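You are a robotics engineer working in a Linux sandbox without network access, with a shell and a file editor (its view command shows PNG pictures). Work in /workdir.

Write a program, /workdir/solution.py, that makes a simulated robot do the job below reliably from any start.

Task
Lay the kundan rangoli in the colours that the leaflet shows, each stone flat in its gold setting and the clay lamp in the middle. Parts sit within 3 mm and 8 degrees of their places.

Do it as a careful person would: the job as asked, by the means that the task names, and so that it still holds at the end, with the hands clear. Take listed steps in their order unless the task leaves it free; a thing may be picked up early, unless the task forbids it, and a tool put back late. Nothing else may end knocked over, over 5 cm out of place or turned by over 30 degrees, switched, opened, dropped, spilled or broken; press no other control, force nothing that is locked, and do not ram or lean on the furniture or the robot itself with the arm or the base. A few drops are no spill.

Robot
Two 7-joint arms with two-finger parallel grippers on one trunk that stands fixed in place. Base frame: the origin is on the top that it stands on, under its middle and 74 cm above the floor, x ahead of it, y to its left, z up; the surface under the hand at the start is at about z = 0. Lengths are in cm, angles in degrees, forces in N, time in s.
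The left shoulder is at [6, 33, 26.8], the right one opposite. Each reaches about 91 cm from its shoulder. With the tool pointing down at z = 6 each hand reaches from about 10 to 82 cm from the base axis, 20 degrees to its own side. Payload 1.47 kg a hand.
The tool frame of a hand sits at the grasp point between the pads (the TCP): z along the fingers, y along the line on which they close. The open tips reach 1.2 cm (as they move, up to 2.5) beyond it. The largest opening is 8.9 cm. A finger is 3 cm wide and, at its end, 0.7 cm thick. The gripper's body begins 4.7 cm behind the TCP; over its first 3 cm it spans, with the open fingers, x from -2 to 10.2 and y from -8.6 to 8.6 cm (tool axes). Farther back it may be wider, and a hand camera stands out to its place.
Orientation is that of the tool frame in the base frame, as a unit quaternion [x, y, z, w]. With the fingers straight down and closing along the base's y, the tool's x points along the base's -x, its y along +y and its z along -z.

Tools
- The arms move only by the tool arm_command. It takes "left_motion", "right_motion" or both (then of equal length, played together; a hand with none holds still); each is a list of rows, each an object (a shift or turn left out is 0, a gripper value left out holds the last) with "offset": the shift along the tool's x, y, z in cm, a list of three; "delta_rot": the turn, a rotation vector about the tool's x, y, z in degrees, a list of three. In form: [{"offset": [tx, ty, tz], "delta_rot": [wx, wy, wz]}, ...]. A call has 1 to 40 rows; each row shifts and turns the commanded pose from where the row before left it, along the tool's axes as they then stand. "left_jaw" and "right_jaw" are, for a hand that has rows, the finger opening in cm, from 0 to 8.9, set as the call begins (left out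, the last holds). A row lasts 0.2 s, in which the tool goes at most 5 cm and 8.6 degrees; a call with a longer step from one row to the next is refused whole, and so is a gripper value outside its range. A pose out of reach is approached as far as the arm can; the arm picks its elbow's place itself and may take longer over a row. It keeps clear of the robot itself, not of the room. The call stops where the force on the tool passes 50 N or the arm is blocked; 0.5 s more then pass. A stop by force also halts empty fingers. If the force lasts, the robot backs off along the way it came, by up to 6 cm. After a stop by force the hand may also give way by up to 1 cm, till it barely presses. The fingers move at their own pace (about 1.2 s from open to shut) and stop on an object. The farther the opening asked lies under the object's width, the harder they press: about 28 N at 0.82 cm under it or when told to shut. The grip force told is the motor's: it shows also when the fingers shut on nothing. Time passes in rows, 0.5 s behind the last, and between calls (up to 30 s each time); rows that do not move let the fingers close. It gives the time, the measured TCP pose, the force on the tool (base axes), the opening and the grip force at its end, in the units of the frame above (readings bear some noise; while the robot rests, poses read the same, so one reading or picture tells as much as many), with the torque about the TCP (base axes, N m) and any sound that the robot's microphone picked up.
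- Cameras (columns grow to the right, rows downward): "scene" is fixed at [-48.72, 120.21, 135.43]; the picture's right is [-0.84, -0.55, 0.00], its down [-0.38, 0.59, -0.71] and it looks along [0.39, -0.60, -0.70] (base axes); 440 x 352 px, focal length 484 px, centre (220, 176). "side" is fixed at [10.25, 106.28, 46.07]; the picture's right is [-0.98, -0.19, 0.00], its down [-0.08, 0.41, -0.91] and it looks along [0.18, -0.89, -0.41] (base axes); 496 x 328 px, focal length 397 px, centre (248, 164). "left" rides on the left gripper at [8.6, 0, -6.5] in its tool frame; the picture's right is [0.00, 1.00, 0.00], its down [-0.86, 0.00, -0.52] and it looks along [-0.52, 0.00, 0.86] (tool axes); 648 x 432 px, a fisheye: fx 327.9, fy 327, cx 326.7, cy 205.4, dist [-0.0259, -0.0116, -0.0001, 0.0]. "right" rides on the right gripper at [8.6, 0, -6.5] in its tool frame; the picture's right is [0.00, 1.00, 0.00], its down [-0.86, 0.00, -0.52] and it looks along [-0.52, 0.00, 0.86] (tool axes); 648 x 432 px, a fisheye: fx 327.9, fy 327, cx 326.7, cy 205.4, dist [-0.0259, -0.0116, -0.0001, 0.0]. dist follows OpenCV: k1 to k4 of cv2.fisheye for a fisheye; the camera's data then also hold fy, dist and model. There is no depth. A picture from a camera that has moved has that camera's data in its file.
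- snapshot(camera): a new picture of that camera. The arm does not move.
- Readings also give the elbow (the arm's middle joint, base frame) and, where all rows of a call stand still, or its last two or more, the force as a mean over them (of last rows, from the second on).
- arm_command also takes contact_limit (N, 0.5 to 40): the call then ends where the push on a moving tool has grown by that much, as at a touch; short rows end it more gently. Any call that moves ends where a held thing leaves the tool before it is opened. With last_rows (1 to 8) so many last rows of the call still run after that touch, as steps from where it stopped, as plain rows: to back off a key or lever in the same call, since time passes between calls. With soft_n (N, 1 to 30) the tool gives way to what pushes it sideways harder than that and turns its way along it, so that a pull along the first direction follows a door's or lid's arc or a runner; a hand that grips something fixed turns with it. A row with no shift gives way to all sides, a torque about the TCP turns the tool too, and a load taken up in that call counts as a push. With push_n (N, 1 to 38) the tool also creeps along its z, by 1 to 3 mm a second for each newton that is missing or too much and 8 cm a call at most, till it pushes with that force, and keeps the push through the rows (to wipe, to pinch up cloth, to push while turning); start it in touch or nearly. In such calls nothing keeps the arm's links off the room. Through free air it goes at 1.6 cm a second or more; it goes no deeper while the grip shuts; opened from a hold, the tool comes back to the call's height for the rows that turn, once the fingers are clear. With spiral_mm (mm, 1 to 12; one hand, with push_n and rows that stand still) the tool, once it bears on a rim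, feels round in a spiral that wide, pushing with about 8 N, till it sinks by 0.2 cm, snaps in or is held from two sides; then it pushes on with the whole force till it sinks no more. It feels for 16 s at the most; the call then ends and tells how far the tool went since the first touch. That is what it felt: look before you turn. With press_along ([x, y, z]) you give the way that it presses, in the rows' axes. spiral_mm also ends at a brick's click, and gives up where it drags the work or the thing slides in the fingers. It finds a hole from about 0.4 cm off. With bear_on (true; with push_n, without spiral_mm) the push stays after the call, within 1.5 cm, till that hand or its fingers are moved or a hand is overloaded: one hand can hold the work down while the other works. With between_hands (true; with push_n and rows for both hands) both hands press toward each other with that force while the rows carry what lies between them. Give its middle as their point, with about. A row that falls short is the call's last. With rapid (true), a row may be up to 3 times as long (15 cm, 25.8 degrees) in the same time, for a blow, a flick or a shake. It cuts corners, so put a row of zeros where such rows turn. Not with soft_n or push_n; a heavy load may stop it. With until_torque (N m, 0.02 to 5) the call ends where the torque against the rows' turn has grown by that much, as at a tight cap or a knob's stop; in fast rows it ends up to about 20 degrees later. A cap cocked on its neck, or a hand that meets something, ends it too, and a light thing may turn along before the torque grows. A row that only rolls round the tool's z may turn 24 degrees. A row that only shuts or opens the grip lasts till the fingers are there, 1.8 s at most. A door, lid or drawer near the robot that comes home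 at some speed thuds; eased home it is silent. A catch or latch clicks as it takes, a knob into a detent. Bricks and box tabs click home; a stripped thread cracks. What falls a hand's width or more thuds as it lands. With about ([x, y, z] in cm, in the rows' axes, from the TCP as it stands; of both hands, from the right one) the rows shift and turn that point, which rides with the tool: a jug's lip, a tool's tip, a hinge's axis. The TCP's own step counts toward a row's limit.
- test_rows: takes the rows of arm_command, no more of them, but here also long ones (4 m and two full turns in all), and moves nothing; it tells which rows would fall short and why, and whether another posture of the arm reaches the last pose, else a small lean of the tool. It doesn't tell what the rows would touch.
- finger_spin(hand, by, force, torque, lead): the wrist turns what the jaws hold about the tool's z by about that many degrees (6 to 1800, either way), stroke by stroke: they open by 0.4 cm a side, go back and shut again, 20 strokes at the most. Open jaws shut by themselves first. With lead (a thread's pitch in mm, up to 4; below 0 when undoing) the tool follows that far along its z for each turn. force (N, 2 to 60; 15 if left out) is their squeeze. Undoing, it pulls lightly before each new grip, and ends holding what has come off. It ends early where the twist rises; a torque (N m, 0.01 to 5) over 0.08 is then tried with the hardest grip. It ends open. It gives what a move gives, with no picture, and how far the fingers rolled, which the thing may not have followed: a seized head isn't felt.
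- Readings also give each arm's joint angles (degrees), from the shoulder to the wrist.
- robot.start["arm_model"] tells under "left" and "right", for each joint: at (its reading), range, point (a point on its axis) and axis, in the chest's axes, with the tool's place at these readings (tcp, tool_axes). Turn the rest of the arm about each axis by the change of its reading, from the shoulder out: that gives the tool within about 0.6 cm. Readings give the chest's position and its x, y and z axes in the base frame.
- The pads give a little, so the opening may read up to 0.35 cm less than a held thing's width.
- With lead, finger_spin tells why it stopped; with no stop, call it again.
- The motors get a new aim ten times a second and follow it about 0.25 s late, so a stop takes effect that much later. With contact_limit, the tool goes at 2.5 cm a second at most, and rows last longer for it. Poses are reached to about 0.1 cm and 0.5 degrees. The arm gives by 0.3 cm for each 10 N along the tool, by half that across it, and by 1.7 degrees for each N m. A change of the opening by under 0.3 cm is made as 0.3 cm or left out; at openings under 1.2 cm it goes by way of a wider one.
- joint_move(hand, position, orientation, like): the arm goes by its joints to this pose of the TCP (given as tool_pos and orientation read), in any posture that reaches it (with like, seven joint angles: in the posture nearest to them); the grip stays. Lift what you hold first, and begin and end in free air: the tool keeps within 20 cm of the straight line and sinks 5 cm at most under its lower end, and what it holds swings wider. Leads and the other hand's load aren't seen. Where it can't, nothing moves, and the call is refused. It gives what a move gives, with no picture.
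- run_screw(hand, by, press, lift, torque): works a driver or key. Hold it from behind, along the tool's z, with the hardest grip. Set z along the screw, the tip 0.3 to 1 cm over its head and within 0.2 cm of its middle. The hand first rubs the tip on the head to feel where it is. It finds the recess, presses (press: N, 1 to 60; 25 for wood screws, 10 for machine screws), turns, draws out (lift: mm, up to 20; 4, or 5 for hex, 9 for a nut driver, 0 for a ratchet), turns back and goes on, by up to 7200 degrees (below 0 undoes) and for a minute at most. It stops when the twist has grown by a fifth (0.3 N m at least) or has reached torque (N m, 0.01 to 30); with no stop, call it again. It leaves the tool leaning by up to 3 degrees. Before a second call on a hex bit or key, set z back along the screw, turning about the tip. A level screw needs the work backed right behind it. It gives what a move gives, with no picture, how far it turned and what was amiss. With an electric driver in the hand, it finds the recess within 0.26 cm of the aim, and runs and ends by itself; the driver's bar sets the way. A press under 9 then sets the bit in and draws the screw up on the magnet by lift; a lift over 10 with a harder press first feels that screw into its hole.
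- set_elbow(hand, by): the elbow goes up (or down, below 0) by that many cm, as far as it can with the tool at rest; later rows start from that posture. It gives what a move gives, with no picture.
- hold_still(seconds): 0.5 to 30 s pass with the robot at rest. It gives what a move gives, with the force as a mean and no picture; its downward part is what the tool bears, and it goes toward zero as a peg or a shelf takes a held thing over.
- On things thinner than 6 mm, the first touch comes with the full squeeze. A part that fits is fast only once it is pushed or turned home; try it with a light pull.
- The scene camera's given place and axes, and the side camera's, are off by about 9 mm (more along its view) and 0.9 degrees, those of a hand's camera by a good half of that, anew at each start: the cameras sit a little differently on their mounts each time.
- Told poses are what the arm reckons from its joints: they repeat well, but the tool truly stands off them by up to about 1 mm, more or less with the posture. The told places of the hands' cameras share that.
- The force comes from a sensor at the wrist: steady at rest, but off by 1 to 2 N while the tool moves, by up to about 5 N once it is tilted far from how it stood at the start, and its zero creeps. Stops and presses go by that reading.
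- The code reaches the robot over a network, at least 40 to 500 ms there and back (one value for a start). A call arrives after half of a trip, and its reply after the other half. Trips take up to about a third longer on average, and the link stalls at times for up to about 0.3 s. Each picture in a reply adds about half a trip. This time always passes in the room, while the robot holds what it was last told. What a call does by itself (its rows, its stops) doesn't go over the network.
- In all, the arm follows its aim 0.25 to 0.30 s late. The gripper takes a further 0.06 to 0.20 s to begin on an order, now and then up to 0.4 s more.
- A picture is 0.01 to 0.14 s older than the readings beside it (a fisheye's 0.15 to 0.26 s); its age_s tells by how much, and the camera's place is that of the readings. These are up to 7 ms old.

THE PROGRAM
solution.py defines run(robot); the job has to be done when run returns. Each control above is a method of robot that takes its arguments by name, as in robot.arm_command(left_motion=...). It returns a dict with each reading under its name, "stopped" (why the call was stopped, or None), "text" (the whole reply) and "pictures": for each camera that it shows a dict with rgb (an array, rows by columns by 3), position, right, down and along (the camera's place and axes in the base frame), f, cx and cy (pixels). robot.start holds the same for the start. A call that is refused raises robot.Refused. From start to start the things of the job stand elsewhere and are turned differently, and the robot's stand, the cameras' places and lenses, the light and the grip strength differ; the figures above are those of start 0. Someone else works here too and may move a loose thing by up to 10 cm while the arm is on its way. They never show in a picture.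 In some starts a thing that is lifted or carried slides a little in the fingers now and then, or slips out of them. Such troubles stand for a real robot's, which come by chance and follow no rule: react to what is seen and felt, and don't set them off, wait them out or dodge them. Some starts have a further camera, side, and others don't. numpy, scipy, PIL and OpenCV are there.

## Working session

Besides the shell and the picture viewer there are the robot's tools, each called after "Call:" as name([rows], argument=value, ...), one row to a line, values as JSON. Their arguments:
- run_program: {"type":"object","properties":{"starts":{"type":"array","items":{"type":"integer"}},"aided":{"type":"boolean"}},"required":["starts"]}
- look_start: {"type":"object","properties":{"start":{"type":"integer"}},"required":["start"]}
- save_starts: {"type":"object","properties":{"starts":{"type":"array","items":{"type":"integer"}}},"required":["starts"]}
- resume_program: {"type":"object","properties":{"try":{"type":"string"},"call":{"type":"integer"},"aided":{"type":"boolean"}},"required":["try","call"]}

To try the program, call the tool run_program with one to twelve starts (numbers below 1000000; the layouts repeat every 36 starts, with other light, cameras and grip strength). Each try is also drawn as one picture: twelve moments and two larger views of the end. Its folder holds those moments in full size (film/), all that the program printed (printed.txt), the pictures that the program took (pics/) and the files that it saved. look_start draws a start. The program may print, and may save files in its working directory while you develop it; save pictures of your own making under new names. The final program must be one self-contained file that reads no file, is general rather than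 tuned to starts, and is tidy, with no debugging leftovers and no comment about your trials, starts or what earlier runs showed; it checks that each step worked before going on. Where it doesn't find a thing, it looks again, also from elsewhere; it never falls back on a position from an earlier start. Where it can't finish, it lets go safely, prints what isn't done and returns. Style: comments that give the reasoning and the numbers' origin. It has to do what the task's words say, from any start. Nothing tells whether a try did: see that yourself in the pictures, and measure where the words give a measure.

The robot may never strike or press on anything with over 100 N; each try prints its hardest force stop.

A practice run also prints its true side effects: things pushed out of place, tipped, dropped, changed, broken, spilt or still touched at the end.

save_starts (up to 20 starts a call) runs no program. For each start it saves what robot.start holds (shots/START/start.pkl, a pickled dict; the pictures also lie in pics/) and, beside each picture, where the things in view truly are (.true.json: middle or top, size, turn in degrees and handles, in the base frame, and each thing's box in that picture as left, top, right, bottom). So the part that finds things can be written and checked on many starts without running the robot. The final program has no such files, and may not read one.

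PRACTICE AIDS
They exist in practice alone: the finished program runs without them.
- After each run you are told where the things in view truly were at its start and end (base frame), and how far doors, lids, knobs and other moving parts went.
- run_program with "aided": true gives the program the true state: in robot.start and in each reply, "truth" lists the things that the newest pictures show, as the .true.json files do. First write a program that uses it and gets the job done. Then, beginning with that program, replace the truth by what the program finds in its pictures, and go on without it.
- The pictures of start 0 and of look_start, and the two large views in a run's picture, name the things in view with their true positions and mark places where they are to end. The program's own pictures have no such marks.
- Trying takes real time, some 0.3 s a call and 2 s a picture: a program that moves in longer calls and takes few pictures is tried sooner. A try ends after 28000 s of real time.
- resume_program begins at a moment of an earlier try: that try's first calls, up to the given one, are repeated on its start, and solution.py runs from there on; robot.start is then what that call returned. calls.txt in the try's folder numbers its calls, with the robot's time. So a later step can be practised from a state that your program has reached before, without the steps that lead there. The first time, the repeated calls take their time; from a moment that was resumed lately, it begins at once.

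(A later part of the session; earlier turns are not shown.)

```bash
cd /workdir && wc -l src/* && cat src/p1_kin.py src/p2_room.py
```

```text
   189 src/p1_kin.py
   275 src/p2_room.py
    99 src/p3_view.py
   288 src/p4_parts.py
   196 src/p5_plate.py
   186 src/p6_arms.py
   183 src/p7_grasp.py
   625 src/p8_job.py
  2041 total
import time
from collections import namedtuple
from functools import cache, cached_property
from itertools import islice, product

import cv2
import numpy as np
from scipy.spatial import ConvexHull
from scipy.spatial.transform import Rotation

HANDS = ("left", "right")
UP = np.array([0.0, 0.0, 1.0])


def other_than(hand):
    return HANDS[1 - HANDS.index(hand)]


def unit(v):
    v = np.asarray(v, float)
    return v / np.linalg.norm(v, axis=-1, keepdims=True)


def turn(axis, degrees):
    """Rotation matrices about the x, y or z axis; degrees may be an array."""
    a = np.radians(np.asarray(degrees, float))
    i = "xyz".index(axis)
    j, k = (i + 1) % 3, (i + 2) % 3
    R = np.zeros(a.shape + (3, 3))
    R[..., i, i] = 1
    R[..., j, j] = R[..., k, k] = np.cos(a)
    R[..., k, j] = np.sin(a)
    R[..., j, k] = -np.sin(a)
    return R


def frame(R=np.eye(3), p=(0, 0, 0)):
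    """4 x 4 poses from rotations and places; either may be a stack."""
    R, p = np.asarray(R, float), np.asarray(p, float)
    T = np.zeros(np.broadcast_shapes(R.shape[:-2], p.shape[:-1]) + (4, 4))
    T[..., :3, :3], T[..., :3, 3], T[..., 3, 3] = R, p, 1
    return T


def inverse(T):
    R = np.swapaxes(T[..., :3, :3], -1, -2)
    return frame(R, -(R @ T[..., :3, 3:])[..., 0])


def carry(T, points):
    """Points (n, 3) given in the frames T, in the frame that T is given in."""
    return points @ np.swapaxes(T[..., :3, :3], -1, -2) + T[..., None, :3, 3]


def shifted(T, by):
    T = np.array(T)
    T[..., :3, 3] += by
    return T


def twist(x):
    """Pose from a shift (cm) and a rotation vector (degrees)."""
    return frame(Rotation.from_rotvec(x[3:6], degrees=True).as_matrix(), x[:3])


def angle_of(R):
    return np.degrees(np.arccos(np.clip((np.trace(R[..., :3, :3], axis1=-2, axis2=-1) - 1) / 2, -1, 1)))


def tilt_of(T):
    return np.degrees(np.arccos(np.clip(T[..., 2, 2], -1, 1)))


def wrap(degrees, period=360.0):
    return (degrees + period / 2) % period - period / 2


def pointing_down(p, yaw=0.0, pitch=0.0):
    """Tool pose with the fingers down. At yaw 0 the camera is on the robot's side; a positive
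    pitch raises the camera and turns its view toward the vertical."""
    return frame(turn("z", yaw) @ np.diag([-1.0, 1, -1]) @ turn("y", pitch), p)


# ---------------------------------------------------------------------------------------------
# Kinematics. The figures are arm_model's, turned back to all joints at zero (arm straight up),
# from the right shoulder. The left arm is the right one's mirror image at equal readings.
# ---------------------------------------------------------------------------------------------
SHOULDER = np.array([6.0, -33.0, 26.8])
ELBOW = np.array([5.25, 0, 29.3])
WRIST = np.array([-2.5, 0, 63.55])
FLANGE = np.array([-10.1, 0, 73.25])
TOOL_AT_ZERO = frame(np.diag([-1.0, -1, 1]), [-10.1, 0, 88.23])
PIVOTS = [np.zeros(3)] * 3 + [ELBOW, WRIST, WRIST, FLANGE]
# Joint 6 is kept to one side of straight: through there, joint_move often finds no way.
Q_MIN = np.array([-175.0, -116, -175, -3, -175, 5, -175])
Q_MAX = np.array([175.0, 118, 175, 181, 175, 178, 175])
MIRROR = np.diag([1.0, -1, 1, 1])


def mirrored(hand, T):
    return MIRROR @ T @ MIRROR if hand == "left" else T


def joint_frame(j, degrees):
    R = turn("zy"[j % 2], degrees)
    return frame(R, PIVOTS[j] - R @ PIVOTS[j])


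def link_frames(q):
    """Frames of the right arm's column, its seven links and its tool, for readings (..., 7)."""
    q = np.asarray(q, float)
    frames = [frame(p=np.broadcast_to(SHOULDER, q.shape[:-1] + (3,)))]
    for j in range(7):
        frames.append(frames[-1] @ joint_frame(j, q[..., j]))
    return frames + [frames[-1] @ TOOL_AT_ZERO]


def tool_pose(hand, q):
    return mirrored(hand, link_frames(q)[-1])


def postures(hand, poses, step=10.0):
    """Joint angles that reach the tool poses (n, 4, 4), and the index of the pose of each.

    The last joint is stepped through its range. That fixes the wrist; its distance from the
    shoulder fixes the elbow, and the arm's swivel follows from joints 5 and 6 being square."""
    q7 = np.arange(-170.0, 170.1, step)
    link6 = (mirrored(hand, poses) @ inverse(TOOL_AT_ZERO))[:, None] @ joint_frame(6, -q7)
    index = np.repeat(np.arange(len(poses)), len(q7))
    q7, link6 = np.tile(q7, len(poses)), link6.reshape(-1, 4, 4)
    reach = link6[:, :3, :3] @ WRIST + link6[:, :3, 3] - SHOULDER
    upper, fore = np.linalg.norm(ELBOW), np.linalg.norm(WRIST - ELBOW)
    bend = ((reach ** 2).sum(1) - upper ** 2 - fore ** 2) / (2 * upper * fore)
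    straight = np.arctan2(ELBOW[0], ELBOW[2]) - np.arctan2(*(WRIST - ELBOW)[::2])
    q4 = np.degrees(np.arccos(np.clip(bend, -1, 1)) + straight)
    R4 = turn("y", q4)
    line, line0 = unit(reach), unit(ELBOW + R4 @ (WRIST - ELBOW))
    square0 = np.cross([0, 1.0, 0], line0)
    axis6 = link6[:, :3, 1]
    along = (axis6 * line).sum(1)
    across = np.sqrt(np.maximum(1 - along ** 2, 1e-9))
    e1 = (axis6 - along[:, None] * line) / across[:, None]
    cos = -along * (R4[:, :, 2] * line0).sum(1) / (across * (R4[:, :, 2] * square0).sum(1))
    exists = (np.abs(bend) < 1) & (np.abs(cos) < 1)
    sin = np.sqrt(np.maximum(1 - cos ** 2, 0))
    found = []
    for swivel in (1, -1):
        square = cos[:, None] * e1 + swivel * sin[:, None] * np.cross(line, e1)
        R3 = (np.stack([line, square, np.cross(line, square)], 2)
              @ np.stack([line0, square0, np.cross(line0, square0)], 1))
        R56 = np.swapaxes(R3 @ R4, 1, 2) @ link6[:, :3, :3]
        q5 = np.degrees(np.arctan2(-R56[:, 0, 1], R56[:, 1, 1]))
        q6 = np.degrees(np.arctan2(-R56[:, 2, 0], R56[:, 2, 2]))
        for s in (1, -1):
            q1 = np.degrees(np.arctan2(s * R3[:, 1, 2], s * R3[:, 0, 2]))
            q3 = np.degrees(np.arctan2(s * R3[:, 2, 1], -s * R3[:, 2, 0]))
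            found.append(np.stack([q1, s * tilt_of(R3), q3, q4, q5, q6, q7], 1))
    q = np.concatenate(found)
    keep = np.tile(exists, 4) & (joint_slack(q) > 0)
    return q[keep], np.tile(index, 4)[keep]


def joint_slack(q):
    return np.minimum(q - Q_MIN, Q_MAX - q).min(-1)


def follow(hand, q, poses):
    """Where the joints (n, 7) go when the tool moves on to poses close by with the least joint
    motion, as it does under arm_command. Also returns how far (cm) each pose is missed."""
    goal, q = mirrored(hand, poses), np.array(q, float)
    lever = 20.0  # cm of miss that one radian of turn counts for
    for _ in range(7):
        frames = link_frames(q)
        tool = frames[-1]
        spin = Rotation.from_matrix(goal[..., :3, :3] @ np.swapaxes(tool[..., :3, :3], -1, -2))
        miss = np.concatenate([goal[..., :3, 3] - tool[..., :3, 3], lever * spin.as_rotvec()], -1)
        size = np.linalg.norm(miss, axis=-1)
        if size.max() < 0.02:
            break
        columns = []
        for j in range(7):
            axis = frames[j][..., :3, 2 - j % 2]
            arm = tool[..., :3, 3] - carry(frames[j], PIVOTS[j][None])[..., 0, :]
            columns.append(np.concatenate([np.cross(axis, arm), lever * axis], -1))
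        J = np.stack(columns, -1)
        Jt = np.swapaxes(J, -1, -2)
        miss *= np.minimum(1, 4 / np.maximum(size, 1e-9))[..., None]
        q += np.degrees(Jt @ np.linalg.solve(J @ Jt + 0.3 * np.eye(6), miss[..., None]))[..., 0]
    return q, size


# ---------------------------------------------------------------------------------------------
# Shapes of the robot and the room, as balls and distance functions. The robot keeps clear only
# of itself, and the wall on the right is within reach of the elbow.
# ---------------------------------------------------------------------------------------------
def balls(capsules, spacing=0.8):
    """Rows (x, y, z, radius) along capsules (end, end, radius), spaced by a share of the radius."""
    rows = []
    for a, b, r in capsules:
        n = int(np.ceil(np.linalg.norm(np.subtract(b, a)) / (spacing * r))) + 1
        rows += [(*p, r) for p in np.linspace(a, b, n)]
    return np.array(rows)


# Outlines of the links as the cameras show them, in the frame of the arm straight up.
LINK_BALLS = [balls(c) for c in (
    [((0, 0, -24), (0, 0, -12), 4.7), ((-7, -1.5, -24), (-7, 1.5, -24), 2.0), ((0, 0, -25), (0, 0, -25), 6.3),
     ((0, 0, -20), (0, 0, -20), 5.8), ((0, 0, -16), (0, 0, -16), 5.2)],
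    [((0, 0, -8.5), (0, 0, 0), 4.7), ((0, 3.5, 0), (0, 6, 0), 4.8)],
    [((0, 8.5, 0), (0, 8.5, 12), 4.8), ((0, 5, 12), (0, 0, 12), 4.8), ((0, 0, 15), (0, 0, 18), 4.5)],
    [((1.5, 0, 21), (5.25, 0, 29.3), 4.5), ((5.25, -3, 29.3), (5.25, -6, 29.3), 4.4)],
    [((5.25, -8, 29.3), (-2.5, -8, 39), 4.3), ((-2.5, -4, 39), (-2.5, 0, 39.5), 4.4),
     ((-2.5, 0, 43), (-2.5, 0, 46), 4.1)],
    [((-2.5, 0, 49), (-2.5, 0, 51), 4.0), ((-2.5, -3, 54), (-2.5, -6.5, 63.55), 3.7)],
    [((-2.5, -3.5, 63.55), (-2.5, 2, 63.55), 4.0), ((-6, 0, 63.55), (-6, 0, 63.55), 4.0),
     ((-10.1, 0, 62), (-10.1, 0, 71), 4.1)],
)]
LINK_OF_BALL = np.concatenate([[k] * len(b) for k, b in enumerate(LINK_BALLS)])
LINK_RADII = np.concatenate([b[:, 3] for b in LINK_BALLS])
# The camera mast between the arms: foot, bracket, pole.
MAST_BALLS = balls([((0, 0, 0), (0, 0, 5), 4.5), ((6, 0, 10), (-8, 0, 10), 3.0),
                    ((0, 0, 12), (-17, 0, 80), 2.5), ((-12, 0, 92), (0, 0, 100), 7.0)])
# What the robot's own check adds to the gripper, opposite the camera.
BACK_OF_HAND = balls([((-4.2, 0, -7), (-4.2, 0, -14), 3.0)])
WIDEST = 8.9
FINGER_WIDTH = 3.0


def tip_reach(opening):
    """How far the finger tips stand beyond the TCP: they swing on 5.5 cm links."""
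    return 2.5 - 5.5 + np.sqrt(5.5 ** 2 - (opening / 2 - 0.9) ** 2)


@cache
def body_balls(opening):
    """The gripper behind its fingers, in the tool frame: wrist, housing, camera and knuckles."""
    parts = [((0, 0, -10), (0, 0, -15), 4.2), ((0, -4, -16), (0, 4, -16), 1.8),
             ((-4.2, 0, -9), (-4.2, 0, -12), 1.8), ((0, -3.5, -7), (0, 3.5, -7), 2.3),
             ((9.3, 0, -7.8), (9.3, 0, -7.8), 2.3), ((8, 0, -9), (3.7, 0, -12), 1.1)]
    for s in (1, -1):
        knuckle = (0, s * (4.8 + opening / 3), -3.45 - 0.35 * opening)
        parts += [((0, s * (opening / 2 + 1.3), tip_reach(opening) - 5.2), knuckle, 1.3),
                  (knuckle, (0, s * 4.5, -9), 1.3)]
    return balls(parts, 1.0)


def finger_points(opening):
    """Points on the last 3 cm of both fingers, which thicken from 0.7 cm at their ends."""
    across = np.linspace(-FINGER_WIDTH / 2, FINGER_WIDTH / 2, 7)
    return np.array([(x, s * (opening / 2 + out), tip_reach(opening) - up) for x in across for s in (1, -1)
                     for out, up in ((0, 0), (0.7, 0), (0, 1), (0.85, 1), (1.0, 2), (1.15, 3))])


def hand_balls(opening):
    y, z = opening / 2, tip_reach(opening)
    fingers = [((x, s * (y + 0.4), z - 0.6), (x, s * (y + 0.7), z - 4), 0.9) for x in (-0.9, 0.9) for s in (1, -1)]
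    return np.vstack([body_balls(opening), balls(fingers, 1.3)])


def arm_points(hand, q):
    """Centres of the link balls, and the tool's pose, in the base frame."""
    frames = link_frames(q)
    points = np.concatenate([carry(T, b[:, :3]) for T, b in zip(frames, LINK_BALLS)], -2)
    return points * ([1, -1, 1] if hand == "left" else 1), mirrored(hand, frames[-1])


def gaps(points, radii, others, other_radii):
    """Smallest gap from each ball (..., n) to the other balls (..., m)."""
    square = ((points ** 2).sum(-1)[..., None] + (others ** 2).sum(-1)[..., None, :]
              - 2 * points @ np.swapaxes(others, -1, -2))
    return (np.sqrt(np.maximum(square, 0)) - other_radii).min(-1) - radii


def outside(excess):
    """Distance to a box or wedge, from the distances to its faces (last axis)."""
    return np.linalg.norm(np.maximum(excess, 0), axis=-1) + np.minimum(excess.max(-1), 0)


def to_cylinder(P, centre, radius, top):
    return outside(np.stack([np.linalg.norm(P[..., :2] - centre, axis=-1) - radius, P[..., 2] - top], -1))


def to_columns(P):
    return to_cylinder(np.abs(P), np.abs(SHOULDER[:2]), 4.7, SHOULDER[2])


def to_feet(tools, opening):
    """How far the finger tips are from a bulge round each column's foot, which the robot keeps
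    them out of (mapped with test_rows to 0.4 cm)."""
    P = carry(tools, np.array([[0, s * (opening / 2 + 0.35), tip_reach(opening) - 1.0] for s in (1, -1)]))
    x, y, z = P[..., 0] - np.clip(P[..., 0], 3.5, 7.65), np.abs(P[..., 1]) - 33.0, P[..., 2] - 5.6
    return np.sqrt(x * x + y * y + z * z).min(-1) - 8.6


# Measured by touch and with the calibrated hand cameras.
LEAFLET_SLOPE = np.radians(60.0)
LEAFLET_SIZE = (42.0, 29.7)  # A3
MAT_TOP = 0.9
PLATE_TOP, PLATE_RADIUS = 1.86, 14.5
RIM_HEIGHT = 0.3  # of the gold settings


class Room:
    """The plate and what stands round it, all square to the robot's base. The offsets from the
    plate only tell where to look: each is measured before the work begins."""

    def __init__(self, plate):
        self.plate = plate
        x, y = plate[:2, 3]
        self.right_wall, self.front_wall = y - 69.0, x + 38.5
        self.leaflet_foot = np.array([x + 18.4, y])  # the middle of the sheet's lower edge
        self.mat = [x - 15.5, x + 16.5, y - 41.0, y + 41.0]  # x from, x to, y from, y to

    def to_walls(self, P):
        return np.minimum(P[..., 1] - self.right_wall, self.front_wall - P[..., 0])

    def to_leaflet(self, P):
        """The sheet and the prop behind it, taken as one wedge up to the wall."""
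        x, y, z = P[..., 0] - self.leaflet_foot[0], P[..., 1] - self.leaflet_foot[1], P[..., 2]
        face = np.maximum(z * np.cos(LEAFLET_SLOPE) - x * np.sin(LEAFLET_SLOPE),
                          z - LEAFLET_SIZE[1] * np.sin(LEAFLET_SLOPE) - 0.5)
        return outside(np.stack([face, np.abs(y) - LEAFLET_SIZE[0] / 2], -1))

    def to_mat(self, P):
        x0, x1, y0, y1 = self.mat
        return outside(np.stack([np.abs(P[..., 0] - (x0 + x1) / 2) - (x1 - x0) / 2,
                                 np.abs(P[..., 1] - (y0 + y1) / 2) - (y1 - y0) / 2,
                                 P[..., 2] - MAT_TOP], -1))

    def to_ground(self, P, rims=RIM_HEIGHT):
        """Distance to whatever a part can lie on: table, mat, plate and the arms' flanges."""
        return np.minimum.reduce([
            P[..., 2], self.to_mat(P), to_cylinder(P, self.plate[:2, 3], PLATE_RADIUS, PLATE_TOP + rims),
            to_cylinder(np.abs(P), np.abs(SHOULDER[:2]), 6.3, 1.2)])

    def level_at(self, place):
        """Height of the ground under a point."""
        if np.linalg.norm(place[:2] - self.plate[:2, 3]) < PLATE_RADIUS:
            return PLATE_TOP
        return MAT_TOP if self.to_mat(place * [1, 1, 0]) < 0 else 0.0

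    def on_table(self, place):
        """The table ends 7 cm behind the robot's middle and 60 cm to the left of the plate's."""
        return place[0] > -7.5 and place[1] < self.plate[1, 3] + 62 and self.to_walls(place) > 0

    def in_sight(self, eyes, target, margin=2.0):
        """Whether neither the leaflet nor the mast nor an arm's column hides the target."""
        P = np.linspace(eyes, np.broadcast_to(target, eyes.shape), 40, axis=-2)
        clear = np.minimum.reduce([self.to_leaflet(P), gaps(P, 0, MAST_BALLS[:, :3], MAST_BALLS[:, 3]), to_columns(P)])
        return clear.min(-1) > np.clip(clear[..., -1] - 0.3, 0, margin)


OVER_PARTS = 6.5  # 1.8 cm over the highest thing, the lamp's wick on the plate


class Space:
    """Clearance of one arm while the other stands still. Each figure has its safety margin taken
    off, so that anything over 0 is free. load: a ball round what the hand holds, or None."""

    def __init__(self, room, hand, other_q, opening, load=None):
        self.room, self.hand, self.opening = room, hand, opening
        self.gripper = hand_balls(opening) if load is None else np.vstack([hand_balls(opening), load])
        self.hull = np.vstack([body_balls(opening), BACK_OF_HAND])
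        points, tool = arm_points(other_than(hand), other_q)
        wide = hand_balls(WIDEST)
        self.others = np.vstack([points, carry(tool, wide[:, :3])])
        self.other_radii = np.concatenate([LINK_RADII, wide[:, 3]])

    def headroom(self, tools):
        """How far the whole hand is over whatever lies on the table."""
        return (carry(tools, self.gripper[:, :3])[..., 2] - self.gripper[:, 3]).min(-1) - OVER_PARTS

    def way_down(self, tools):
        """Chains (..., 3, 4, 4) that come down on the tool poses from over all parts: first along
        the fingers, which keeps clear of tall things, and then as steeply as they fit. The steep
        bit is higher than a stone, except under the bulge of a column's foot."""
        across, ahead = tools[..., :3, 1], tools[..., :3, 2]
        up = UP - across * across[..., 2:]
        lack = np.maximum(0.8 - self.headroom(tools), 0)[..., None]
        steep = np.where(to_feet(tools, self.opening) < 1.6, 0.4, 2.8)[..., None]
        near = shifted(tools, up * np.minimum(lack, steep) / np.maximum(up[..., 2:], 0.4))
        far = shifted(near, ahead * np.maximum(lack - steep, 0) / np.minimum(ahead[..., 2:], -0.4))
        return np.stack([far, near, tools], -3)

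    def of_hand(self, tools):
        P, r = carry(tools, self.gripper[:, :3]), self.gripper[:, 3]
        room = np.minimum.reduce([
            self.room.to_walls(P) - r - 2.0, self.room.to_leaflet(P) - r - 0.7,
            gaps(P, r, MAST_BALLS[:, :3], MAST_BALLS[:, 3]) - 0.7, to_columns(P) - r - 1.8,
            gaps(P, r, self.others, self.other_radii) - 1.5]).min(-1)
        return np.minimum(room, to_feet(tools, self.opening) - 0.3)

    def of_arm(self, q):
        points, tools = arm_points(self.hand, q)

        def links(first, last):
            pick = (LINK_OF_BALL >= first) & (LINK_OF_BALL <= last)
            return points[..., pick, :], LINK_RADII[pick]
        P, r = links(1, 6)
        hand = carry(tools, self.hull[:, :3]), self.hull[:, 3]
        distances = [self.room.to_walls(P) - r - 3.0, self.room.to_leaflet(P) - r - 2.0,
                     P[..., 2] - r - OVER_PARTS, gaps(P, r, MAST_BALLS[:, :3], MAST_BALLS[:, 3]) - 2.0,
                     gaps(P, r, self.others, self.other_radii) - 3.0,
                     # Much nearer to itself than this, the arm refuses to go (by test_rows).
                     gaps(*links(5, 6), *links(0, 2)) - 3.2, gaps(*links(4, 4), *links(0, 1)) - 0.5,
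                     gaps(*hand, *links(0, 1)) - 2.8, gaps(*hand, *links(2, 4)) - 1.2]
        return np.minimum(np.concatenate(distances, -1).min(-1), self.of_hand(tools))

    def passable(self, a, b, floor):
        q = np.linspace(a, b, int((np.abs(b - a) * JOINT_LEVERS).sum() / 170) + 3)  # steps of 3 cm
        return self.headroom(tool_pose(self.hand, q)).min() >= 0 and self.of_arm(q).min() >= floor

    def route(self, start, goal, rng):
        """Postures to go through, straight, or over a raised middle, or by two trees grown together."""
        # An end that is itself inside a margin may be left or reached at that clearance.
        floor = min(0.0, self.of_arm(np.array([start, goal])).min() - 0.2)
        if self.passable(start, goal, floor):
            return [goal]
        for lift in (2, 5, 10, 18):
            middle = (start + goal) / 2
            ends = tool_pose(self.hand, np.array([start, goal]))
            over = tool_pose(self.hand, middle)
            over[2, 3] = ends[:, 2, 3].mean() + lift
            middle = follow(self.hand, middle, over)[0]
            if joint_slack(middle) > 5 and self.passable(start, middle, floor) and self.passable(middle, goal, floor):
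                return [middle, goal]
        trees = [[[start]], [[goal]]]
        for attempt in range(600):
            grown, other = trees[attempt % 2], trees[1 - attempt % 2]
            spread = 8 + attempt / 5
            aim = start + rng.random() * (goal - start) + rng.normal(0, spread, 7)
            branch = min(grown, key=lambda path: effort(path[-1], aim))
            step = branch[-1] + (aim - branch[-1]) * min(1, 60 / effort(branch[-1], aim))
            step = np.clip(step, Q_MIN + 8, Q_MAX - 8)
            if not self.passable(branch[-1], step, floor):
                continue
            grown.append(branch + [step])
            meeting = min(other, key=lambda path: effort(path[-1], step))
            if self.passable(step, meeting[-1], floor):
                path = grown[-1] + meeting[::-1]
                return self.shortened(path if attempt % 2 == 0 else path[::-1], floor)
        return None

    def shortened(self, path, floor):
        kept, i = [], 0
        while i < len(path) - 1:
            i = next(j for j in range(len(path) - 1, i, -1)
                     if j == i + 1 or self.passable(path[i], path[j], floor))
            kept.append(path[i])
        return kept


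# How far (cm) each joint is from the farthest thing that it swings, roughly.
JOINT_LEVERS = np.array([60.0, 60, 50, 50, 28, 28, 10])


def effort(a, b):
    return np.sqrt((((b - a) * JOINT_LEVERS / 60) ** 2).sum(-1))


def awkwardness(q):
    """Cost of a posture: best with the elbow up and bent, the wrist straight and no joint near its end."""
    return (25 * (1 - np.cos(np.radians(q[..., 1]))) + np.abs(q[..., 2]) / 8 + np.abs(q[..., 4]) / 8
            + np.maximum(55 - q[..., 3], 0) / 2 + 2 * np.maximum(15 - joint_slack(q), 0))
```

```bash
cd /workdir && cat src/p3_view.py src/p4_parts.py
```

```text
# ---------------------------------------------------------------------------------------------
# Pictures. Only the hand cameras are used: they come close, and they can be calibrated.
# ---------------------------------------------------------------------------------------------
class Lens:
    """How a hand camera differs from what is told of it."""

    def __init__(self):
        self.fix = np.zeros(10)  # mount shift (cm) and turn (degrees); focal share, cx, cy, k1
        self.grey = np.ones(3)   # the mat's colour, which is taken as neutral


class View:
    def __init__(self, picture, lens):
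        self.picture, self.lens = picture, lens
        axes = np.array([picture["right"], picture["down"], picture["along"]]).T
        self.told = frame(Rotation.from_matrix(axes).as_matrix(), picture["position"])
        self.size = np.array(picture["rgb"].shape[1::-1])
        self.correct(lens.fix)

    def correct(self, fix, nudge=np.eye(4)):
        self.pose = self.told @ twist(fix) @ nudge
        self.eye = self.pose[:3, 3]
        self.focal = np.array([self.picture["f"], self.picture["fy"]]) * (1 + fix[6])
        self.centre = np.array([self.picture["cx"], self.picture["cy"]]) + fix[7:9]
        self.bend = [*self.picture["dist"][:0:-1], self.picture["dist"][0] + fix[9], 1]

    @cached_property
    def colours(self):
        return (self.picture["rgb"] / self.lens.grey).astype(np.float32)

    def project(self, P):
        q = (P - self.eye) @ self.pose[:3, :3]
        r = np.hypot(q[..., 0], q[..., 1]) + 1e-12
        angle = np.minimum(np.arctan2(r, q[..., 2]), 1.4)
        return q[..., :2] * (angle * np.polyval(self.bend, angle ** 2) / r)[..., None] * self.focal + self.centre

    def rays(self, pixels):
        xy = (pixels - self.centre) / self.focal
        r = angle = np.linalg.norm(xy, axis=-1, keepdims=True) + 1e-12
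        for _ in range(8):
            angle = r / np.polyval(self.bend, angle ** 2)
        return np.concatenate([np.sin(angle) * xy / r, np.cos(angle)], -1) @ self.pose[:3, :3].T

    def on_level(self, pixels, z):
        """Where the rays meet the height z; those that miss it end far away."""
        rays = self.rays(pixels)
        return self.eye + rays * ((z - self.eye[2]) / np.minimum(rays[..., 2:], -1e-3))

    def holds(self, pixels, margin=4):
        """The fisheye's circle of 320 px cuts off the picture's corners."""
        return ((pixels > margin).all(-1) & (pixels < self.size - 1 - margin).all(-1)
                & (np.linalg.norm(pixels - self.centre, axis=-1) < 320 - margin))

    def sample(self, pixels):
        """Colours at a grid (rows, columns, 2) of pixel positions."""
        return cv2.remap(self.colours, pixels.astype(np.float32), None, cv2.INTER_LINEAR)


# Hue range (degrees) of each part once the mat is made grey, and about half of its saturation.
# The wooden top has a hue of 33 and a saturation under 0.23.
TINTS = {"pink": (-62, -19, 0.22), "red": (-19, 7, 0.33), "orange": (7, 33, 0.42),
         "yellow": (45, 64, 0.42), "green": (105, 185, 0.24), "blue": (205, 255, 0.30),
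         "clay": (2, 33, 0.36), "wax": (38, 66, 0.20)}


def hue_and_saturation(colours):
    # The 6 grey levels added keep the grain of dark places from passing for colour.
    hsv = cv2.cvtColor(colours + np.float32(6), cv2.COLOR_RGB2HSV)
    return (hsv[..., 0] + 90) % 360 - 90, hsv[..., 1]


def likeness(colours, tint):
    """From 0 to 1, how well each pixel has the tint; 0.5 is the border."""
    hue, saturation = hue_and_saturation(colours)
    low, high, least = TINTS[tint]
    within = 0.5 + np.minimum(hue - low, high - hue) / 8
    return np.clip(np.minimum(within, 0.5 + 1.4 * (saturation / least - 1)), 0, 1)


def patches(colours, tint):
    """Which pixels may belong to a part; the lamp is filled with wax."""
    return np.any([likeness(colours, t) > 0.5 for t in ((tint, "wax") if tint == "clay" else (tint,))], 0)


def solve(residuals, x, rounds=5, soft=None):
    """Gauss-Newton. residuals(x) gives (measurements, priors), both in standard deviations; with
    soft, measurements count less and less beyond that many."""
    x = np.array(x, float)
    for _ in range(rounds):
        measured, priors = residuals(x)
        r = np.concatenate([measured, priors])
        J = np.stack([(np.concatenate(residuals(x + d)) - r) / 1e-4 for d in 1e-4 * np.eye(len(x))], 1)
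        weight = np.ones(len(r))
        if soft:
            weight[:len(measured)] = 1 / (1 + (measured / soft) ** 2)
        x -= np.linalg.solve(J.T * weight @ J + 1e-6 * np.eye(len(x)), J.T * weight @ r)
    return x


# ---------------------------------------------------------------------------------------------
# The parts, and their poses from their outlines. A part's frame has its origin in the middle of
# its underside, x along its length and z up.
# ---------------------------------------------------------------------------------------------
# A way to grip a shape: the line of closing, the width there, a grid over the patch that both
# pads meet, and whether that lies on parallel walls.
Grip = namedtuple("Grip", "across width patch square")


class Shape:
    def __init__(self, name, outline, tiers, period, grips, sides):
        """tiers: (height, scale of the outline); period: the turn that maps it onto itself;
        grips: (direction, x of the patch's middle, half its length); sides: directions of the
        walls that it can lie on, within one period."""
        self.name, self.period = name, period
        self.corners = np.array([(s * x, s * y, z) for z, s in tiers for x, y in outline])
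        self.middle = np.array([0, 0, tiers[-1][0] / 2])
        self.radius = np.linalg.norm(self.corners[:, :2], axis=1).max()
        self.turns = turn("z", np.arange(0, 360, period))
        self.faces = np.vstack([-UP, UP, turn("z", sides)[:, :, 0]])  # underside, crown, walls
        self.grips = []
        for direction, x, half in grips:
            across, along, _ = turn("z", direction).T
            patch = [[x, 0, z] + a * along for a in np.linspace(-half, half, 5)
                     for z in np.linspace(tiers[1][0], tiers[2][0], 9)]
            self.grips.append(Grip(across, np.ptp(self.corners @ across), np.array(patch), half > 0))
        hull = ConvexHull(self.corners)
        self.planes = np.unique(hull.equations.round(3), axis=0)
        # Points all over it, to tell how near it comes to an edge such as the mat's.
        shares = np.array([(i, j, 3 - i - j) for i in range(4) for j in range(4 - i)]) / 3
        skin = (shares @ self.corners[hull.simplices]).reshape(-1, 3)
        self.skin = skin[np.unique((skin / 0.3).round(), axis=0, return_index=True)[1]]


def regular(n, radius):
    return radius * turn("z", np.arange(n) * 360 / n)[:, :2, 0]


# Sizes as measured with the calibrated hand cameras: upright walls under a crown of two steps.
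STONE = ((0, 0.88), (0.14, 1), (1.5, 1), (1.8, 0.78), (2.0, 0.48))
DROP_SIDE = [(1.53, 1.06), (0.06, 1.65), (-1.35, 1.65), (-2.45, 0.95)]
DROP = Shape("drop", [(2.75, 0), *DROP_SIDE, (-2.75, 0), *[(x, -y) for x, y in DROP_SIDE[::-1]]],
             STONE, 360, [(90, -0.64, 0.7), (0, 0, 0)], [90, -90, 68, -68])
DIAMOND = Shape("diamond", [(2.3, 0), (0, 1.5), (-2.3, 0), (0, -1.5)],
                STONE, 180, [(56.9, 0, 0.8), (123.1, 0, 0.8)], [56.9, 123.1])
OCTAGON = Shape("octagon", regular(8, 1.35), STONE, 45, [(22.5 + 45 * k, 0, 0.5) for k in range(4)], [22.5])
LAMP = Shape("lamp", regular(36, 1.0), ((0, 2.08), (1.6, 2.57), (2.3, 2.6)),
             10, [(20 * k, 0, 0.5) for k in range(9)], [0])
SHAPE_OF = {"clay": LAMP, "red": DROP, "green": DROP, "orange": DIAMOND, "blue": DIAMOND,
            "pink": OCTAGON, "yellow": OCTAGON}


def centre_of(shape, pose):
    return pose[..., :3, :3] @ shape.middle + pose[..., :3, 3]


def moved(shape, pose, x):
    """The pose after a shift and a turn about the part's middle, both along the base's axes."""
    about = frame(p=centre_of(shape, pose))
    return about @ twist(x) @ inverse(about) @ pose


def facing(direction):
    """Two unit vectors square to a direction, as rows."""
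    a = unit(np.cross(direction, np.eye(3)[np.argmin(np.abs(direction))]))
    return np.array([a, np.cross(unit(direction), a)])


def blob_planes(view, tint, near):
    """Normals of 32 planes through the camera that touch the coloured patch nearest to a point."""
    half, n = SHAPE_OF[tint].radius + 3, 161
    axes, steps = facing(near - view.eye), np.linspace(-half, half, n)
    P = near + steps[None, :, None] * axes[0] + steps[:, None, None] * axes[1]
    pixels = view.project(P)
    colours = cv2.GaussianBlur(view.sample(pixels), (0, 0), 1)
    mask = cv2.morphologyEx(patches(colours, tint).astype(np.uint8), cv2.MORPH_OPEN, np.ones((3, 3)))
    count, labels = cv2.connectedComponents(mask)
    nearness = np.exp(-((P - near) ** 2).sum(-1) / 6) * (2 * half / n) ** 2
    areas = np.bincount(labels.ravel(), nearness.ravel())[1:]
    if count < 2 or areas.max() < 0.5:
        return None
    patch = labels == 1 + areas.argmax()
    if not view.holds(pixels[patch]).all():
        return None
    outward = regular(32, 1.0) @ axes
    touching = P[patch][(P[patch] @ outward.T).argmax(0)]
    return unit(np.cross(np.cross(touching - view.eye, outward), touching - view.eye))


@cache
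def attitudes(shape):
    """All the ways that a part can lie, about 12 degrees apart."""
    found = []
    for tilt in range(0, 181, 12):
        for toward in np.linspace(0, 360, 1 + int(30 * np.sin(np.radians(tilt))), endpoint=False):
            lean = turn("z", toward) @ turn("y", tilt) @ turn("z", -toward)
            found.append(lean @ turn("z", np.arange(0, shape.period, 11.25)))
    return np.concatenate(found)


def rough_poses(shape, seen, R, count):
    """Unlike poses, out of the attitudes R, that fit the touching planes seen from two or more
    eyes; the best first. With the attitude given, each plane is linear in the part's place."""
    normals = np.vstack([planes for _, planes in seen])
    offsets = np.concatenate([planes @ eye for eye, planes in seen])
    wanted = offsets - ((normals @ R).astype(np.float32) @ shape.corners.T.astype(np.float32)).max(-1)
    places = wanted @ np.linalg.pinv(normals).T
    misfit = np.abs(places @ normals.T - wanted).mean(1)
    poses = []
    for i in np.argsort(misfit)[:400]:
        if len(poses) < count and all(angle_of(R[i].T @ pose[:3, :3] @ shape.turns).min() > 30 for pose in poses):
            poses.append(frame(R[i], places[i]))
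    return poses


def outline_of(view, shape, pose, floor):
    """Points on the part's outline (in its frame), their pixels and the outward normals there.
    Points lower than floor are left out."""
    rays = carry(pose, shape.corners) - view.eye
    sight = unit(rays.mean(0))
    flat = rays @ facing(sight).T / (rays @ sight)[:, None]
    ring = cv2.convexHull(flat.astype(np.float32), returnPoints=False).ravel()
    points, along = [], []
    for i, j in zip(ring, np.roll(ring, -1)):
        a, b = shape.corners[i], shape.corners[j]
        if shape is LAMP and abs(a[2] - b[2]) > 1:
            continue  # the lamp's waist lies inside its hull
        n = int(np.linalg.norm(flat[i] - flat[j]) * view.focal[0] / 3 + 0.5)  # one per 3 px
        points += [a + (b - a) * (k + 0.5) / n for k in range(n)]
        along += [unit(b - a)] * n
    points, along = np.reshape(points, (-1, 3)), np.reshape(along, (-1, 3))
    pixels = view.project(carry(pose, points))
    normals = unit(view.project(carry(pose, points + 0.01 * along)) - pixels)[:, ::-1] * [1, -1]
    normals *= np.sign(((pixels - view.project(centre_of(shape, pose))) * normals).sum(1))[:, None]
    inside = view.holds(pixels, 8) & (carry(pose, points)[:, 2] > floor)
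    return points[inside], pixels[inside], normals[inside]


def edge_offsets(view, tint, pixels, normals, reach):
    """How far out (px) along each normal the part ends, and from 0 to 1 how clearly."""
    t = np.arange(-reach - 4, reach + 4.1, 0.5)
    sideways = normals[:, None, ::-1] * [1, -1]
    line = pixels[:, None] + t[:, None] * normals[:, None]
    colours = sum(view.sample(line + k * sideways) for k in (-1, 0, 1)) / 3
    rows, middle = np.arange(len(pixels)), np.arange(8, len(t) - 8)
    nearness = 1 - 0.3 * (t[middle] / reach) ** 2

    def both_sides(values, n):
        total = np.cumsum(values, 1)
        return (total[:, middle - 1] - total[:, middle - 1 - n]) / n, (total[:, middle + n] - total[:, middle]) / n
    within, beyond = both_sides(likeness(colours, tint), 6)
    best = ((within - beyond) * nearness).argmax(1)
    # Colours mix linearly across a blurred edge. Measured square to the ground's own colour, the
    # mix is blind to shadows, and its integral is the edge's place to a fraction of a pixel.
    window = colours[rows[:, None], middle[best][:, None] + np.arange(-8, 9)]
    inner, ground = window[:, 2:5].mean(1), unit(window[:, 13:].mean(1) + 8)
    contrast = inner - (inner * ground).sum(1, keepdims=True) * ground
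    share = (window[:, 4:13] * contrast[:, None]).sum(-1) / ((contrast ** 2).sum(1, keepdims=True) + 1e-6)
    offsets = t[middle[best]] - 2.25 + 0.5 * np.clip(share, 0, 1).sum(1)
    clear = np.clip(2.5 * (within - beyond)[rows, best] - 0.6, 0, 1) * np.clip(np.linalg.norm(contrast, axis=1) / 12, 0, 1)
    # The stones are glossy: seen at a slant, a wall mirrors the ground and has no tint left.
    # There any step in colour will do that has nothing of the tint beyond it.
    jump = np.linalg.norm(np.subtract(*both_sides(np.sqrt(colours + 10), 3)), axis=-1)
    peak = jump >= cv2.dilate(jump, np.ones((1, 5)))
    peak[:, [0, -1]] = False
    plain = peak * np.clip(jump / 0.5 - 0.3, 0, 1) * np.clip(2 - 2.5 * beyond, 0, 1)
    best = (plain * nearness).argmax(1)
    untinted = 0.6 * plain[rows, best] > clear
    return np.where(untinted, t[middle[best]], offsets), np.where(untinted, 0.6 * plain[rows, best], clear)


def fit_outline(views, tint, pose, prior, reaches, floor):
    """Refines a pose on the part's edges in the views; prior(pose) adds residuals. Returns the
    pose and the share of the outline that has an edge within a pixel."""
    shape = SHAPE_OF[tint]
    # The arm stands up to 1 mm off its told pose, so each of several views may shift by itself.
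    slack = [0.05 * view.focal[0] / np.linalg.norm(pose[:3, 3] - view.eye) * (len(views) > 1) for view in views]
    shifts = np.zeros((len(views), 2))
    for reach in reaches:
        edges, clear = [], []
        for k, view in enumerate(views):
            points, pixels, normals = outline_of(view, shape, pose, floor)
            if len(points):
                pixels = pixels + slack[k] * shifts[k]
                offsets, clearness = edge_offsets(view, tint, pixels, normals, reach)
                edges.append((k, points, normals, (pixels * normals).sum(1) + offsets))
                clear.append(clearness)
        if not edges:
            return pose, 0.0
        clear = np.concatenate(clear)

        def misses(T, by):
            return np.concatenate([((views[k].project(carry(T, points)) + slack[k] * by[k]) * normals).sum(1) - found
                                   for k, points, normals, found in edges])

        def residuals(x):
            T = moved(shape, pose, x)
            steady = x[:6] / [2, 2, 2, 20, 20, 20]  # holds what the views leave open
            return misses(T, x[6:].reshape(-1, 2)) * clear, np.concatenate([steady, x[6:], prior(T)])
        x = solve(residuals, np.concatenate([np.zeros(6), shifts.ravel()]), 3, soft=reach / 4)
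        pose, shifts = moved(shape, pose, x), x[6:].reshape(-1, 2)
    return pose, float(np.mean((clear > 0.2) * np.exp(-misses(pose, shifts) ** 2)))


# On the plate, the rims hide a part's foot, and its lowest walls mirror their gold.
PLATE_FLOOR = PLATE_TOP + RIM_HEIGHT + 0.25


def fit_lying(views, tint, pose, face, room, props, reaches):
    """fit_outline for a part that touches the ground, the rims or one of the props (other parts).
    With a face, it lies level on that one."""
    shape = SHAPE_OF[tint]

    def prior(T):
        P = carry(T, shape.skin if face is None else shape.corners)
        over = min([room.to_ground(P).min(), *(prop.distance(P).min() for prop in props)])
        gap = max(over, 0) + min(room.to_ground(P, rims=0).min(), 0)
        return [gap / 0.08, *([] if face is None else T[:2, :3] @ shape.faces[face] / 0.005)]
    floor = PLATE_FLOOR if room.level_at(centre_of(shape, pose)) == PLATE_TOP else -np.inf
    pose, score = fit_outline(views, tint, pose, prior, reaches, floor)
    # From above, the crown hardly shows in the outline, but a stone on its crown stands 4 mm
    # higher than an upright one. So a fit is scored by its gap to the ground, too.
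    return pose, score * np.exp(-(prior(pose)[0] / 3) ** 2)


def agreement(view, tint, pose):
    """The share of a part's outline that has its tint (or a highlight) just inside, less the share
    that has it just outside."""
    _, pixels, normals = outline_of(view, SHAPE_OF[tint], pose, -np.inf)
    if len(pixels) < 10:
        return 0.0
    cm = normals * view.focal[0] / np.linalg.norm(pose[:3, 3] - view.eye)
    colours = view.sample(np.array([pixels - 0.45 * cm, pixels + 0.25 * cm]))
    within, beyond = patches(colours, tint)
    return np.mean(within | (colours[0].min(-1) > 170)) - np.mean(beyond)


def lying_pose(views, tint, near, room, props):
    """Pose of a part that lies near a point, the face it lies level on (or None), and a score."""
    shape = SHAPE_OF[tint]
    seen = [(view.eye, blob_planes(view, tint, near)) for view in views]
    seen = [(eye, planes) for eye, planes in seen if planes is not None]
    if len(seen) < 2:
        return None, None, 0.0
    tries = [(pose, None) for pose in rough_poses(shape, seen, attitudes(shape), 4)]
    for face, normal in enumerate(shape.faces):
        level = np.vstack([facing(-normal), -normal])
        tries += [(pose, face) for pose in rough_poses(shape, seen, turn("z", np.arange(0, 360, 5)) @ level, 1)]
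    found = []
    for pose, face in tries:
        pose, score = fit_lying(views, tint, pose, face, room, props, (7, 4, 2.5))
        # It can lean only on something, and a lean too small to tell is taken for none.
        around = centre_of(shape, pose) + np.pad(regular(12, shape.radius), ((0, 0), (0, 1)))
        even = not props and {room.level_at(p) for p in around} in ({0}, {MAT_TOP})
        doubtful = face is None and (even or tilt_of(pose) < 8)
        # Glossy walls hide their foot, so fits stand 0.5 mm too high, which flatters the crown.
        found.append((score + 0.04 * (face == 0) - 0.25 * doubtful - 0.16 * (tilt_of(pose) > 150), pose, face, score))
    return max(found, key=lambda entry: entry[0])[1:]


def sightings(view, room):
    """(tint, place, range) of the parts that a view shows on the table."""
    pixels = np.stack(np.meshgrid(*[np.arange(n, dtype=float) for n in view.size]), -1)
    ranges = cv2.resize(np.linalg.norm(view.on_level(pixels[::4, ::4], 2.0) - view.eye, axis=-1), view.size)
    usable = view.holds(pixels, 2) & (ranges < min(56, 2.2 * (view.eye[2] - 2)))
    colours = cv2.GaussianBlur(view.colours, (0, 0), 0.8)
    found = []
    for tint, shape in SHAPE_OF.items():
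        # Highlights are holes in a patch; rims, dots and the plate's red edge are too thin for a part.
        mask = (patches(colours, tint) & usable).astype(np.uint8)
        outlines = cv2.findContours(mask, cv2.RETR_CCOMP, cv2.CHAIN_APPROX_SIMPLE)[0]
        for outline in outlines:
            x, y = outline[0, 0]
            if cv2.contourArea(outline) * (ranges[y, x] / view.focal[0]) ** 2 < 1.5:
                cv2.drawContours(mask, [outline], -1, 1, -1)
        depth = cv2.distanceTransform(np.pad(mask, 1), cv2.DIST_L2, 5)[1:-1, 1:-1] * ranges / view.focal[0]
        core = depth > (1.85 if shape is LAMP else 0.7)
        count, _, _, middles = cv2.connectedComponentsWithStats(core.astype(np.uint8))
        for pixel in middles[1:count]:
            place = view.on_level(pixel, room.level_at(view.on_level(pixel, 1.5)) + shape.middle[2])
            distance = np.linalg.norm(place - view.eye)
            whole = view.holds(pixel, shape.radius * view.focal[0] / distance)
            of_lamp = any(t == "clay" and np.linalg.norm(p - place) < 3.3 for t, p, _ in found)
            if whole and room.on_table(place) and room.in_sight(view.eye, place, 0.6) and not of_lamp:
                found.append((tint, place, distance))
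    return found
```

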